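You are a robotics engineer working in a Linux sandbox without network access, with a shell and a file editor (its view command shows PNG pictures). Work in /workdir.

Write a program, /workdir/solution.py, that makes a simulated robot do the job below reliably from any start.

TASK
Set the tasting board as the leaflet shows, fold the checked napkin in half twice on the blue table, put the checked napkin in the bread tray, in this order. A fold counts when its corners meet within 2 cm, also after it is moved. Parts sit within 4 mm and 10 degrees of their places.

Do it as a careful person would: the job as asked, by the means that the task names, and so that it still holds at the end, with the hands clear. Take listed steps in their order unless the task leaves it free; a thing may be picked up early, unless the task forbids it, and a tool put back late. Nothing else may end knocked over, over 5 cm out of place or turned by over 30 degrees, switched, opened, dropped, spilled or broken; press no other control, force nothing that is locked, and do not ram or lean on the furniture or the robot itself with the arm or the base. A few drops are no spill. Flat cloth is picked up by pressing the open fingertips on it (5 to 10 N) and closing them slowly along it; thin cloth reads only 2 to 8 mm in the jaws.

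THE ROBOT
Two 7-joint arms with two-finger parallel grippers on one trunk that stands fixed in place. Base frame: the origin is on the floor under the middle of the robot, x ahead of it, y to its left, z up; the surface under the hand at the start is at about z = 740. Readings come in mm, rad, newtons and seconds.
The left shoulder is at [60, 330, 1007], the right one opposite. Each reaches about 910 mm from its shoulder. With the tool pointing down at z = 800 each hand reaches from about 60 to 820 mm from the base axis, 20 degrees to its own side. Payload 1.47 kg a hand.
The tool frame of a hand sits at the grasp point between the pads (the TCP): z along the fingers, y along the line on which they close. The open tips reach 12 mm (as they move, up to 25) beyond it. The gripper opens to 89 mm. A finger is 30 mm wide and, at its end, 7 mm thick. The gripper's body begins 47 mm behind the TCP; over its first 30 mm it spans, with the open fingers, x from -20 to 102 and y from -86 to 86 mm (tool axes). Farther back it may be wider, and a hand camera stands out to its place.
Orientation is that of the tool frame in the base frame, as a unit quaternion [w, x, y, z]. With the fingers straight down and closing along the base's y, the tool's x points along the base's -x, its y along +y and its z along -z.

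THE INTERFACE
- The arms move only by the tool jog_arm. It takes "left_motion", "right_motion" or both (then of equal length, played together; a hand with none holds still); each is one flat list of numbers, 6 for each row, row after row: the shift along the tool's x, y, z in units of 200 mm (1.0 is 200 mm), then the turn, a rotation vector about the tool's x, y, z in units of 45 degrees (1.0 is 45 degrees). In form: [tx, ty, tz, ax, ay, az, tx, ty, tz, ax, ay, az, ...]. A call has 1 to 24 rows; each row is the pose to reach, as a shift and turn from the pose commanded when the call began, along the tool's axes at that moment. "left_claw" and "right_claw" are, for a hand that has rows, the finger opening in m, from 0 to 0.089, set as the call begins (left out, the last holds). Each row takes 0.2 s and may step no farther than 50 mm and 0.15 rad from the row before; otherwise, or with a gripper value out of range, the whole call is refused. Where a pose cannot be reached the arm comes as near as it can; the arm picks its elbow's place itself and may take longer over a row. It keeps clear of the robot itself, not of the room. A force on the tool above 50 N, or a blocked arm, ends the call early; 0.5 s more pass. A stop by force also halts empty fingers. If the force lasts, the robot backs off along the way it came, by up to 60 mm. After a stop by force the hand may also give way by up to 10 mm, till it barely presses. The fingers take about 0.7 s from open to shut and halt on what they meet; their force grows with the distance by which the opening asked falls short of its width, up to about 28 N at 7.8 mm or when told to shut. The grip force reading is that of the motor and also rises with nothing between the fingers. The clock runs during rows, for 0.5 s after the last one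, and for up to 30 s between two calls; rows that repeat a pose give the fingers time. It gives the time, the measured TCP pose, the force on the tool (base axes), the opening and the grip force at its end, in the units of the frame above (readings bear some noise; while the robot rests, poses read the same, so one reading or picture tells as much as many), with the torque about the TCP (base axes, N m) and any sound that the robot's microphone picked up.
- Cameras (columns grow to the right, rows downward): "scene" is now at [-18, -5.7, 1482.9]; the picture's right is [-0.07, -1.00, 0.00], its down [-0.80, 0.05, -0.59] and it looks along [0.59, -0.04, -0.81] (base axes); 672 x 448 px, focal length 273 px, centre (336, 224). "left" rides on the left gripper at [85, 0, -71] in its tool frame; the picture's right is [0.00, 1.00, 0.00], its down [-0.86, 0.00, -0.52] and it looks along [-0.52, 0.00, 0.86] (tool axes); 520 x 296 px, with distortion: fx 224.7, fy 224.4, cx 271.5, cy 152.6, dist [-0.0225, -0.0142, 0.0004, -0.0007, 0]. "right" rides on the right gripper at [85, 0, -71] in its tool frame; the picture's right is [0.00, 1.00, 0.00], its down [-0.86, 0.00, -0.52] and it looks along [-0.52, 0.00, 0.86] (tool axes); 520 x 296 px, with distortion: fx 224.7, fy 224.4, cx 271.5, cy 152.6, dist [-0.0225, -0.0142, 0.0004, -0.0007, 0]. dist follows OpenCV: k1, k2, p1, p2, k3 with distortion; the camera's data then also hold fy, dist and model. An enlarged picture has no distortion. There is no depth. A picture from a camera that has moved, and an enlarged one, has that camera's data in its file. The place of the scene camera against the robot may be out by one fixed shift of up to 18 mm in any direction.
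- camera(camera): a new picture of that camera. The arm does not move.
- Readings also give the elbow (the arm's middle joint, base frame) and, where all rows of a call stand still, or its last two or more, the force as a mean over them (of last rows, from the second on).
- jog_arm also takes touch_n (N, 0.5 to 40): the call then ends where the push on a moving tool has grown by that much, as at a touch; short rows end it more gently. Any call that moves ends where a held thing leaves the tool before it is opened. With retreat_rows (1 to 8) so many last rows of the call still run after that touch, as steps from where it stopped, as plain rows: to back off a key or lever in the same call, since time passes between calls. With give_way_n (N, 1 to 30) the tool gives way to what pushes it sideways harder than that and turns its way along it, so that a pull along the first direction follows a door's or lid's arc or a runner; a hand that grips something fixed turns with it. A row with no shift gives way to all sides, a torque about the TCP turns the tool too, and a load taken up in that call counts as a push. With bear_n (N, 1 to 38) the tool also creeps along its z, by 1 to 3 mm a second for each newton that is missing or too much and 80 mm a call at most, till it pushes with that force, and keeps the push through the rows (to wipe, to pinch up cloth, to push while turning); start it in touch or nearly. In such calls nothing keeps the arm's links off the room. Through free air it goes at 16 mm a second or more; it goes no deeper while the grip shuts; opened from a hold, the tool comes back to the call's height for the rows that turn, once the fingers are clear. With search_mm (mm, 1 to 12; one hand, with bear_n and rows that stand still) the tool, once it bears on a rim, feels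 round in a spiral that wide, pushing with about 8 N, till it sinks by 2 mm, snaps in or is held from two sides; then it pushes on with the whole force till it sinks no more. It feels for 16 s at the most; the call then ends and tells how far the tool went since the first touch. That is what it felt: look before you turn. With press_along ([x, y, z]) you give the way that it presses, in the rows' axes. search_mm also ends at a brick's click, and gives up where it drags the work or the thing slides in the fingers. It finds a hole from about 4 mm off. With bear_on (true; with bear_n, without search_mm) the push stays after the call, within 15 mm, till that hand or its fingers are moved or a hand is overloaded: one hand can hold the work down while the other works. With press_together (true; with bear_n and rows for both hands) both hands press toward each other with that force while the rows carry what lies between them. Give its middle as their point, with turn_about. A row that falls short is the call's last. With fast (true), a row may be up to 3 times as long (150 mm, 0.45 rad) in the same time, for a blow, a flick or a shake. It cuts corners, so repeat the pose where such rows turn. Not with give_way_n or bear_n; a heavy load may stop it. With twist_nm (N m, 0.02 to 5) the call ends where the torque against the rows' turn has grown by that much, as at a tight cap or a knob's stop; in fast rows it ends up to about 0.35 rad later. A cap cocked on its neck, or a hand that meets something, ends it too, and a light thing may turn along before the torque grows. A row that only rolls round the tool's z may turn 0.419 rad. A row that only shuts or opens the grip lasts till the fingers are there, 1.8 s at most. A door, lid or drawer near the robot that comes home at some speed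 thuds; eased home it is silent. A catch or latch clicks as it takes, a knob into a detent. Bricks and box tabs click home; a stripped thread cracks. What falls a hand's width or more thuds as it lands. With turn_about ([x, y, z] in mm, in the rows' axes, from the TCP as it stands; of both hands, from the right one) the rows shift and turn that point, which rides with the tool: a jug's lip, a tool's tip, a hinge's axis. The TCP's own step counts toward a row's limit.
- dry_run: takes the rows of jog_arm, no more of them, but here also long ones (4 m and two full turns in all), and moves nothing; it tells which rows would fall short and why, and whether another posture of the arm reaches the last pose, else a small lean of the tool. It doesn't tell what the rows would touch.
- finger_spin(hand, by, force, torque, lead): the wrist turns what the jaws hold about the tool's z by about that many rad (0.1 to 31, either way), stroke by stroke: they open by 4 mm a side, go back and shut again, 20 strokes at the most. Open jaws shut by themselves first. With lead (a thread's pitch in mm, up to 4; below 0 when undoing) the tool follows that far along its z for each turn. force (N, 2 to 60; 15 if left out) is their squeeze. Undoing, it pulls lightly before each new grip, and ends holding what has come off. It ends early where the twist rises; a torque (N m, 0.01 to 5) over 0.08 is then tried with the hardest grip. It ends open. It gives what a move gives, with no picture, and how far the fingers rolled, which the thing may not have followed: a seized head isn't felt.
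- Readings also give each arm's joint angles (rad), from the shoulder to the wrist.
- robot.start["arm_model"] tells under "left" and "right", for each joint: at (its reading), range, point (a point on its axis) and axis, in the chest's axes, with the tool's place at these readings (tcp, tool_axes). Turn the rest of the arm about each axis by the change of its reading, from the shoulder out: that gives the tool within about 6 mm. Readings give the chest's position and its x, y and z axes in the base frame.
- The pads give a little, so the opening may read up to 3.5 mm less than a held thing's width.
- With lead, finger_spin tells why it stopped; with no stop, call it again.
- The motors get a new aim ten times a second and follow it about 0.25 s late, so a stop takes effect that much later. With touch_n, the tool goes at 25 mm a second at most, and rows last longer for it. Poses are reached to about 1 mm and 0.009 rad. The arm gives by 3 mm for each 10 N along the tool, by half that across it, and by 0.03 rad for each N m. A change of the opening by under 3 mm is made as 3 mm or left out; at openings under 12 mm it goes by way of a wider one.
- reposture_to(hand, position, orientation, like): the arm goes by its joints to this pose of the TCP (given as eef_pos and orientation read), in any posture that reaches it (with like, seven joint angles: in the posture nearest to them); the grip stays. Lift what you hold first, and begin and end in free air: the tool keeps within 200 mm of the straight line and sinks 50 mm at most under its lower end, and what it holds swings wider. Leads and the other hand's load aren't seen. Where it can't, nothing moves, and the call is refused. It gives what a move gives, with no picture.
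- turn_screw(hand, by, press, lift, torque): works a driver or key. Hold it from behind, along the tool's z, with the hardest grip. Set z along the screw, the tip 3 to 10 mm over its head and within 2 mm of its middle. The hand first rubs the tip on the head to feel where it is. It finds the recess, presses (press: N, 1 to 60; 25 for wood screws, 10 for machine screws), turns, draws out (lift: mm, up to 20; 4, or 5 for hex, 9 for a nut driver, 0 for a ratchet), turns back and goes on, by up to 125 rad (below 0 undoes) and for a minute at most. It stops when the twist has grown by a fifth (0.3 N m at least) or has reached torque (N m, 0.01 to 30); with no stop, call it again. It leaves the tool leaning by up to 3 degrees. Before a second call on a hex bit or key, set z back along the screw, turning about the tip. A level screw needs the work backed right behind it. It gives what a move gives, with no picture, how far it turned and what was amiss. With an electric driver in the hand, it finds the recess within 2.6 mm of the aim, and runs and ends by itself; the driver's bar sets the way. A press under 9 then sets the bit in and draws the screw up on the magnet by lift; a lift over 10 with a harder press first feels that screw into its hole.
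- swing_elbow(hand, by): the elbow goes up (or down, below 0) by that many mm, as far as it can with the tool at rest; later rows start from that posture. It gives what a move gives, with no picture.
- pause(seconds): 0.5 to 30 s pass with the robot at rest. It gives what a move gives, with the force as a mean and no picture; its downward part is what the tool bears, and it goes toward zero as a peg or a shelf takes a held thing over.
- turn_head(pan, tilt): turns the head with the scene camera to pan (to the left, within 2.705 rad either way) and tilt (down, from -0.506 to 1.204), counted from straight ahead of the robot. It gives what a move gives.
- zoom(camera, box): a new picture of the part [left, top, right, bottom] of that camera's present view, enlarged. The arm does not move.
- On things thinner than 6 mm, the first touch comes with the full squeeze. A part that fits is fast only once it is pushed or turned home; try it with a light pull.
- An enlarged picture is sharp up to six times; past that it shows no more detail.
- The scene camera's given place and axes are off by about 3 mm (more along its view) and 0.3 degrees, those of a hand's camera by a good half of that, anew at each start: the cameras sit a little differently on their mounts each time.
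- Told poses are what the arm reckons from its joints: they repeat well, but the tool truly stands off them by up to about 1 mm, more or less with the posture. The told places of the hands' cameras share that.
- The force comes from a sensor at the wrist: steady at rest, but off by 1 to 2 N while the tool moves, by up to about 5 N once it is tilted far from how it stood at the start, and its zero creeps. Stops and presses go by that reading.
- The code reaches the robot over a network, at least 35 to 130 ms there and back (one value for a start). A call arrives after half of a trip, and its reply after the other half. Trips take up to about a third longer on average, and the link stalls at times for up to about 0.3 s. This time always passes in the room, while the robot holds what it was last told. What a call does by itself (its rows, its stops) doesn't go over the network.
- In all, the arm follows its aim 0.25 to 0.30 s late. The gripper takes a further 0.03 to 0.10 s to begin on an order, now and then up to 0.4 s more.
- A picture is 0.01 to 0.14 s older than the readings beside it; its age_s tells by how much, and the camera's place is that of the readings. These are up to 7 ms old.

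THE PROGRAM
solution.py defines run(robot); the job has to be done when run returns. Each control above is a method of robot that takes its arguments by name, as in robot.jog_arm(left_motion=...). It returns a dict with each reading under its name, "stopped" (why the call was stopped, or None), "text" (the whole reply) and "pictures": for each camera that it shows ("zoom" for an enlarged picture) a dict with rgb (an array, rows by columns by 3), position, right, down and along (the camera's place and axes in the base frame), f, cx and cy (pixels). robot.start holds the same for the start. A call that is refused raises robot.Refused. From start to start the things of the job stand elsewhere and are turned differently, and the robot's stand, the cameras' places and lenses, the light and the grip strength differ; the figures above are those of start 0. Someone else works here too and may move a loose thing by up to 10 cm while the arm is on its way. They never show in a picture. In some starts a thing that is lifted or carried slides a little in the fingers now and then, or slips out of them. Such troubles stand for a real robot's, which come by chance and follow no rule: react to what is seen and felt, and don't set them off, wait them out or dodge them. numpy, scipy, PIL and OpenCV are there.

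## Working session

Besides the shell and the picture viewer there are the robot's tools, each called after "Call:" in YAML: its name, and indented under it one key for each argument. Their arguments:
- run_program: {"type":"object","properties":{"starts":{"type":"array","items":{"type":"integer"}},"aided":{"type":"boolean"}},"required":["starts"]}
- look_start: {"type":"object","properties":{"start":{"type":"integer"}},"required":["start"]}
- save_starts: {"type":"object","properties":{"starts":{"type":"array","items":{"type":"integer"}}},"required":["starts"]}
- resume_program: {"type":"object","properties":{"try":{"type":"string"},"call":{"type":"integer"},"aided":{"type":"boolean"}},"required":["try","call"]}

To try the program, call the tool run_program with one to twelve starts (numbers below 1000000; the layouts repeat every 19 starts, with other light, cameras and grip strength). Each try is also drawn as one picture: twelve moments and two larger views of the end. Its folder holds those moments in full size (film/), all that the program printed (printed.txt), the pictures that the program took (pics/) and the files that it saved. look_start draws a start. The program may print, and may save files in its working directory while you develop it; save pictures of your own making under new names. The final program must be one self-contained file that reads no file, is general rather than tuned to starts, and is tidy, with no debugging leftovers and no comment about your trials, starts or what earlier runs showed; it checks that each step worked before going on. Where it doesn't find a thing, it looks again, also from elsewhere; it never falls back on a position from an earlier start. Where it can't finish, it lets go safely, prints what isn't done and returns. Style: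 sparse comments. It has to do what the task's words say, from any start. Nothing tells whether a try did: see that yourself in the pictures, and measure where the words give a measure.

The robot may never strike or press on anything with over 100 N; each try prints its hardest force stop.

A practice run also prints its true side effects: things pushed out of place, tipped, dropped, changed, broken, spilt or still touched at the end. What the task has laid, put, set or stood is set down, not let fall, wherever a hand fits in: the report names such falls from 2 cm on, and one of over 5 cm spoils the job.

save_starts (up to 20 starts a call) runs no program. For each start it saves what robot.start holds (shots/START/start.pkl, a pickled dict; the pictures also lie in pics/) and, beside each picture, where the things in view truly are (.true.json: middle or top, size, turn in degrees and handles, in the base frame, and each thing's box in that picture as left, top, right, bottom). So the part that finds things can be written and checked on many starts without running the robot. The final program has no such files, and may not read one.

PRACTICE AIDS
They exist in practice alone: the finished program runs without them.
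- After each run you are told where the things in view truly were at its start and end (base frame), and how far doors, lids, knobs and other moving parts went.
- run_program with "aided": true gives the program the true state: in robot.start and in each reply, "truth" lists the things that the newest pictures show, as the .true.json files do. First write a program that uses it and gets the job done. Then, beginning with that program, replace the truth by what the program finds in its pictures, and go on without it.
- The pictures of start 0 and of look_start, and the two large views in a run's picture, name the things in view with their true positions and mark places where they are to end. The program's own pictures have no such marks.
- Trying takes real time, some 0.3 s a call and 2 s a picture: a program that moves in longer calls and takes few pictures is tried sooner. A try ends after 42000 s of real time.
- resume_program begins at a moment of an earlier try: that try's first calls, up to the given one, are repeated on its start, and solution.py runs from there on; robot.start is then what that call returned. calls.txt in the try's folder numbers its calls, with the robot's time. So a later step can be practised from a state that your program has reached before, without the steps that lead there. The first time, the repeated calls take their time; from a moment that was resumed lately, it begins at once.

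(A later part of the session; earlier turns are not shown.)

```bash
cd /workdir && wc -l src/*.py && cat mkf.sh
```

```text
  464 src/board.py
   81 src/cloth.py
  386 src/core.py
   20 src/main.py
  279 src/napkin.py
  314 src/sight.py
 1544 total
#!/bin/bash
cd /workdir; ./mk.sh src/core.py src/cloth.py src/sight.py src/board.py src/napkin.py src/main.py "$@"
```

```bash
cd /workdir && cat src/core.py
```

```text
"""Set the tasting board, fold the napkin in half twice and put it in the bread tray.

Lengths are in mm and angles in rad, in the base frame.
"""
import contextlib
import itertools
import math

import cv2
import numpy as np
from scipy import ndimage, sparse
from scipy.sparse.csgraph import dijkstra
from scipy.spatial.transform import Rotation

PI = math.pi
X, Y, UP = np.eye(3)
HANDS = L, R = "left", "right"
TABLE = 740.0
SHOULDERS = {"left": np.array([60.0, 330.0, 1007.0]), "right": np.array([60.0, -330.0, 1007.0])}
ELBOW_OUT = [-0.25, -0.55, -0.6, 2.48, -0.33, 1.15]


class Failed(Exception):
    """A step that could not be done."""


# ---------------------------------------------------------------- geometry

def unit(v):
    v = np.array(v, float)
    return v / np.linalg.norm(v)


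def heading(angle):
    return np.array([math.cos(angle), math.sin(angle), 0.0])


def bearing(v):
    return math.atan2(v[1], v[0])


def at_height(p, z):
    return np.array([p[0], p[1], z], float)


def apart(p, q):
    return np.linalg.norm(np.asarray(p)[..., :2] - np.asarray(q)[..., :2], axis=-1)


def wrap(angle, near=0.0, period=2 * PI):
    return near + (angle - near + period / 2) % period - period / 2


def pose(p, yaw, lean=(0.0, 0.0)):
    """Tool pose: place, turn about the vertical and the way in which the fingertips swing.

    At yaw 0 the jaws close along y and the hand's camera is on the robot's side.
    """
    return np.array([p[0], p[1], p[2], yaw, lean[0], lean[1]], float)


def shifted(P, offset):
    return P + np.r_[offset, np.zeros(6 - len(offset))]


def axes(P):
    tilt = Rotation.from_rotvec([P[5], -P[4], 0.0])
    return (tilt * Rotation.from_rotvec([0.0, 0.0, P[3]])).as_matrix() @ np.diag([-1.0, 1.0, -1.0])


def tip_reach(opening):
    """How far the fingertips stand beyond the TCP."""
    return float(np.interp(opening, [0, 10, 20, 30, 40, 50, 60, 70, 89],
                           [24.6, 25.2, 25.3, 25.0, 24.3, 23.2, 21.4, 19.0, 12.5]))


def middle_yaw(p):
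    """The yaw in the middle of the right wrist's range at p."""
    return PI + 0.2 + bearing(p[:3] - SHOULDERS["right"])


def wrist_yaw(yaw, p):
    return wrap(yaw, middle_yaw(p))


def within_reach(hand, p, yaw, below=0.0, lean=np.zeros(3)):
    """The pose with the point `below` the TCP at p, leaning farther outward as the reach demands."""
    out = unit(at_height(p - SHOULDERS[hand], 0))
    for more in span(0, 0.4, 0.005):
        P, outward = pose(p, yaw, lean + more * out), lean @ out + more
        down = axes(P)[:, 2]
        wrist = p - (below + 247) * down - 76 * (out * math.cos(outward) + UP * math.sin(outward))
        if np.linalg.norm(wrist - SHOULDERS[hand]) < 632:
            break
    return shifted(P, -below * down)


def fingertips_at(p, yaw, opening, lean=(0.0, 0.0)):
    """The pose that puts the lowest edge of the fingertips at p."""
    P = pose(p, yaw, lean)
    tool = axes(P)
    corner = -13 * np.sign(tool[2, 0]) if abs(tool[2, 0]) > 0.03 else 0.0
    return shifted(P, -tool @ [corner, 0, tip_reach(opening)])


# ---------------------------------------------------------------- pictures

class View:
    """A picture with its camera's place, corrected by `shift`."""

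    def __init__(self, picture, shift=0.0, camera=None):
        self.camera = camera
        self.rgb = np.asarray(picture["rgb"], np.float32)
        self.eye = np.array(picture["position"], float) + shift
        self.axes = np.array([picture[k] for k in ("right", "down", "along")], float)
        self.focus = np.array([picture["f"], picture.get("fy") or picture["f"]], float)
        self.centre = np.array([picture["cx"], picture["cy"]], float)
        self.dist = picture.get("dist")

    def project(self, points):
        d = (np.asarray(points, float) - self.eye) @ self.axes.T
        x, y = np.moveaxis(d[..., :2] / np.maximum(d[..., 2:], 1e-3), -1, 0)
        if self.dist is not None:
            k1, k2, p1, p2, k3 = self.dist
            r2 = np.minimum(x * x + y * y, 2.5)
            k = 1 + r2 * (k1 + r2 * (k2 + r2 * k3))
            x, y = (x * k + 2 * p1 * x * y + p2 * (r2 + 2 * x * x),
                    y * k + p1 * (r2 + 2 * y * y) + 2 * p2 * x * y)
        return np.stack([x, y], -1) * self.focus + self.centre

    def at_height(self, p, z):
        """The point at height z that is seen in the same direction as p."""
        return self.eye + (p - self.eye) * (z - self.eye[2]) / (p[..., 2:] - self.eye[2])

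    def sees(self, points, margin=1.0):
        uv = self.project(points)
        return np.all((uv >= margin) & (uv <= np.array(self.rgb.shape[1::-1]) - margin), -1)

    def sample(self, points, image=None):
        """What the picture shows at a two-dimensional array of points; zero outside it."""
        uv = np.clip(self.project(points) - 0.5, -9, 9999).astype(np.float32)
        return cv2.remap(self.rgb if image is None else image, uv[..., 0], uv[..., 1], cv2.INTER_LINEAR)


def grid(origin, u, us, v, vs):
    """Points origin + u * us[i] + v * vs[j], indexed [i, j]."""
    return origin + np.asarray(us)[:, None, None] * u + np.asarray(vs)[None, :, None] * v


def span(low, high, step=1.0):
    return np.arange(low, high + step / 2, step)


def peak(values):
    """Fractional index of the largest value."""
    i = int(np.argmax(values))
    if 0 < i < len(values) - 1:
        a, b, c = values[i - 1:i + 2]
        if a - 2 * b + c < 0:
            return i + 0.5 * (a - c) / (a - 2 * b + c)
    return float(i)


def robust_solve(A, b, scale):
    """Least squares that discounts rows which are off by more than `scale`."""
    w = np.ones(len(b))
    for s in scale * np.array([8, 4, 2, 1, 1, 1]):
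        x = np.linalg.lstsq(A * w[:, None], b * w, rcond=None)[0]
        w = 1 / (1 + ((A @ x - b) / s) ** 2)
    return x, np.abs(A @ x - b) < scale


def channels(rgb):
    return np.moveaxis(rgb + 3, -1, 0)


def fingertip_shift(view, tcp, tool, opening):
    """Error of a hand camera's told place, in tool axes, from the outline of the open pads."""
    half, tip = opening / 2, tip_reach(opening)
    marks = []
    for s in (-1, 1):
        marks += [([x, s * half, tip], [0, -s, 0]) for x in span(-10, 10, 2)]
        marks += [([-15, s * half, tip - z], [-1, 0, 0]) for z in span(6, 26, 2)]
        marks += [([14.1, s * (half + y), tip - 0.9], [0.7, 0, 0.7]) for y in span(2.5, 5.5, 0.5)]
    points = tcp + np.array([m[0] for m in marks]) @ tool.T
    outward = np.array([m[1] for m in marks], float)
    light = np.log(view.rgb.max(2) + 8)
    shift = np.zeros(3)
    for reach in (7.0, 2.0):
        steps = span(-reach, reach, 0.1)
        base = points - tool @ shift
        lines = base[:, None] + steps[None, :, None] * (outward @ tool.T)[:, None]
        rise = ndimage.gaussian_filter1d(view.sample(lines, light), 4, axis=1, order=1)
        found = np.array([peak(r) for r in rise]) * 0.1 - reach
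        along = np.array([[1, 0, 0] if n[1] else [0, 1, 0] if n[2] else [0, 0, 1] for n in outward])
        normals = np.cross(along, (base - view.eye) @ tool)
        normals /= np.linalg.norm(normals, axis=1, keepdims=True)
        change, good = robust_solve(normals, -found * (normals * outward).sum(1), 0.25)
        shift += change
    return shift, good.mean()


def colour_gain(rgb):
    """Channel gains that take out a camera's colour cast, with the blue table as the reference."""
    pixels = np.asarray(rgb, np.float32).reshape(-1, 3)
    blue = pixels[(pixels[:, 2] > 1.35 * pixels[:, 0] + 5) & (pixels[:, 2] > pixels[:, 1] + 5)]
    if len(blue) < 500:
        return np.ones(3, np.float32)
    return np.array([40, 52, 72], np.float32) / np.maximum(np.median(blue, 0), 5)


# ---------------------------------------------------------------- the robot

class Arms:
    """Moves the hands by poses in the base frame and takes calibrated pictures."""

    def __init__(self, robot):
        self.robot = robot
        self.last = robot.start
        self.yaw = {h: PI + s * self.last[h + "_joint angles"][6] for h, s in zip(HANDS, (1, -1))}
        self.lens = {c: self.last["pictures"][c] for c in HANDS + ("scene",)}
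        self.gain = {c: colour_gain(p["rgb"]) for c, p in self.lens.items()}
        self.shift = {c: np.zeros(3) for c in self.lens}
        self.asked = {h: self.width(h) for h in HANDS}
        self.mount, self.sightings = {}, []
        for h in HANDS:
            view, tool = View(self.lens[h]), self.tool(h)
            self.mount[h] = ((view.eye - self.tcp(h)) @ tool, view.axes @ tool)

    def tcp(self, hand):
        return np.array(self.last[hand + "_eef_pos"], float)

    def tool(self, hand):
        w, x, y, z = self.last[hand + "_orientation"]
        return Rotation.from_quat([x, y, z, w]).as_matrix()

    def width(self, hand):
        return self.last[hand + "_width"]

    def holds(self, hand):
        return self.width(hand) > self.asked[hand] + (3 if self.asked[hand] else 1)

    def force(self, hand):
        return np.array(self.last[hand + "_wrist_force"], float)

    def torque(self, hand):
        return np.array(self.last[hand + "_ft_torque"], float) * 1000

    def pose(self, hand):
        tool = self.tool(hand)
        down = tool[:, 2]
        lean = down[:2] * math.acos(np.clip(-down[2], -1, 1)) / max(math.hypot(*down[:2]), 1e-9)
        upright = Rotation.from_rotvec([-lean[1], lean[0], 0]).apply(-tool[:, 0])
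        self.yaw[hand] = wrap(bearing(upright), self.yaw[hand])
        return pose(self.tcp(hand), self.yaw[hand], lean)

    def rows(self, hand, path):
        tcp, tool = self.tcp(hand), self.tool(hand)
        rows = [np.r_[(P[:3] - tcp) @ tool / 200, Rotation.from_matrix(tool.T @ axes(P)).as_rotvec() / (PI / 4)]
                for P in path]
        return [float(v) for v in np.ravel(rows)]

    def play(self, paths, claws=None, retries=2, **options):
        """Runs equally long paths, a pose for each row. Returns why they were stopped, or None."""
        call = dict(options)
        for h, path in paths.items():
            call[h + "_motion"] = self.rows(h, path[:24])
            if claws and h in claws:
                call[h + "_claw"], self.asked[h] = claws[h] / 1000, claws[h]
        self.last = self.robot.jog_arm(**call)
        off = np.array([[(np.linalg.norm(self.tcp(h) - P[:3]), 50 * np.linalg.norm(self.tool(h) - axes(P)))
                         for P in path[:24]] for h, path in paths.items()]).max(0)
        reached = off[-1].max() < 12
        done = len(off) if reached else np.argmin(off.sum(1))
        for h, path in paths.items():
            self.yaw[h] = path[min(done, len(off) - 1)][3]
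        if self.last["stopped"]:
            if not options:
                raise Failed(f"an arm was stopped: {self.last['stopped']}")
            return self.last["stopped"]
        if not (reached or options or retries):
            raise Failed("an arm does not reach its goal")
        rest = {h: path[24 if options else done:] for h, path in paths.items()}
        return self.play(rest, claws, retries - (not reached), **options) if all(rest.values()) else None

    def follow(self, routes, claws=None, step=40.0, rest=0, **options):
        """Takes the hands together through their waypoints, then waits for `rest` rows."""
        now = {h: self.pose(h) for h in routes}
        paths = {h: [] for h in routes}
        for goals in zip(*routes.values()):
            change = {h: g - now[h] for h, g in zip(routes, goals)}
            count = max(math.ceil(max(np.linalg.norm(c[:3]) / step, (abs(c[3]) + np.linalg.norm(c[4:])) / 0.13, 1))
                        for c in change.values())
            for h, c in change.items():
                paths[h] += [now[h] + c * i / count for i in range(1, count + 1)]
                now[h] = now[h] + c
        return self.play({h: p + p[-1:] * rest for h, p in paths.items()}, claws, **options)

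    def move(self, goals, claws=None, **options):
        return self.follow({h: [g] for h, g in goals.items()}, claws, **options)

    def shift_by(self, hands, offset, claws=None, **options):
        return self.move({h: shifted(self.pose(h), offset) for h in hands}, claws, **options)

    def grip(self, claws, rest=3):
        self.shift_by(claws, [0, 0, 0], claws, rest=rest)

    def touch_down(self, goals):
        """Lowers the hands, one after the other, till the fingertips touch."""
        self.move({h: shifted(P, 11 * UP) for h, P in goals.items()})
        for h, P in goals.items():
            if not self.move({h: shifted(P, -10 * UP)}, touch_n=2.5):
                raise Failed("no surface under the fingertips")

    def park(self, hands=HANDS, yaws=None):
        """Takes the hands up and to the sides, out of the scene camera's way."""
        routes = {}
        for h in hands:
            now = self.pose(h)
            aside = pose([260, 600 if h == L else -600, 960], (yaws or {}).get(h, PI))
            routes[h] = [pose(at_height(now, max(now[2], 900)), now[3]), aside]
        with contextlib.suppress(Failed):
            self.follow(routes)
        for h, (_, aside) in routes.items():
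            if abs(self.last[h + "_joint angles"][0] - ELBOW_OUT[0]) > 0.3 or apart(self.tcp(h), aside) > 12:
                roll = (aside[3] - PI) * (1 if h == L else -1) - 0.64
                with contextlib.suppress(self.robot.Refused):
                    self.last = self.robot.reposture_to(
                        hand=h, position=aside[:3].tolist(), like=ELBOW_OUT + [float(roll)],
                        orientation=np.roll(Rotation.from_matrix(axes(aside)).as_quat(), 1).tolist())
            if apart(self.tcp(h), aside) > 12:
                raise Failed(f"the {h} arm does not get out of the way")
            self.yaw[h] = aside[3]

    def look(self, camera, around=None, radius=0.0, tiles=1):
        """A picture; if `around` is given, enlarged to what lies within `radius` of those points."""
        guess = View(self.lens[camera], self.shift[camera])
        if camera in HANDS:
            place, turn = self.mount[camera]
            guess.eye = self.tcp(camera) + self.tool(camera) @ (place + self.shift[camera])
            guess.axes = turn @ self.tool(camera).T
        if around is None:
            picture = self.robot.camera(camera=camera)["pictures"][camera]
        else:
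            square = np.reshape(around, (-1, 1, 3)) + radius * np.array([X + Y, X - Y, Y - X, -X - Y])
            size = np.array(guess.rgb.shape[1::-1])
            uv = np.clip(guess.project(square).reshape(-1, 2), 0, size)
            share = np.clip((np.ptp(uv, axis=0) / size).max(), 1 / 6, 1) / tiles
            grain = math.gcd(*size) if tiles > 1 else size[0]
            tile = np.round(size * math.ceil(share * grain) / grain)
            first = np.clip((uv.min(0) + uv.max(0) - tile * tiles) // 2, 0, size - tile * tiles)
            boxes = [[np.r_[first + tile * [i, j], first + tile * [i + 1, j + 1]].astype(int).tolist()
                      for i in range(tiles)] for j in range(tiles)]
            parts = [[self.robot.zoom(camera=camera, box=b)["pictures"]["zoom"] for b in row] for row in boxes]
            picture = dict(parts[0][0], rgb=np.vstack([np.hstack([p["rgb"] for p in row]) for row in parts]))
        shift = self.tool(camera) @ self.shift[camera] if camera in HANDS else self.shift[camera]
        view = View(picture, shift, camera)
        view.rgb *= self.gain[camera]
        return view

    def find(self, finder, hand, y, view=None):
        """What `finder` makes of the scene camera's picture or, failing that, of the hand's from over the table at y."""
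        with contextlib.suppress(Failed):
            return finder(view or self.look("scene"))
        self.move({hand: pose([500, y + 150, 1130], 1.5 * PI)}, {hand: 89}, rest=2)
        try:
            return finder(self.look(hand))
        finally:
            self.park([hand])

    def calibrate_hand(self, hand):
        """Ties a hand's camera to its fingertips; the jaws are open and over the table."""
        tips = self.tcp(hand) + np.array([[0, s * 45, 0] for s in (-1, 1)]) @ self.tool(hand).T
        self.shift[hand] = np.zeros(3)
        shift, share = fingertip_shift(self.look(hand, tips, 22), self.tcp(hand), self.tool(hand), self.width(hand))
        if share > 0.4 and np.linalg.norm(shift) < 12:
            self.shift[hand] = shift

    def calibrate_scene(self, view, seen, true):
        """Corrects the scene camera's place by all the points that a hand's camera has measured too."""
        if view.camera != "scene":
            return
        self.sightings += [(np.eye(3) - np.outer(*[unit(s - view.eye)] * 2), t) for s, t in zip(seen, true)]
        A = np.vstack([across for across, _ in self.sightings] + [0.03 * np.eye(3)])
        b = np.concatenate([across @ (p - view.eye) for across, p in self.sightings] + [np.zeros(3)])
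        self.shift["scene"] = view.eye + robust_solve(A, b, 1.5)[0] - self.lens["scene"]["position"]
```

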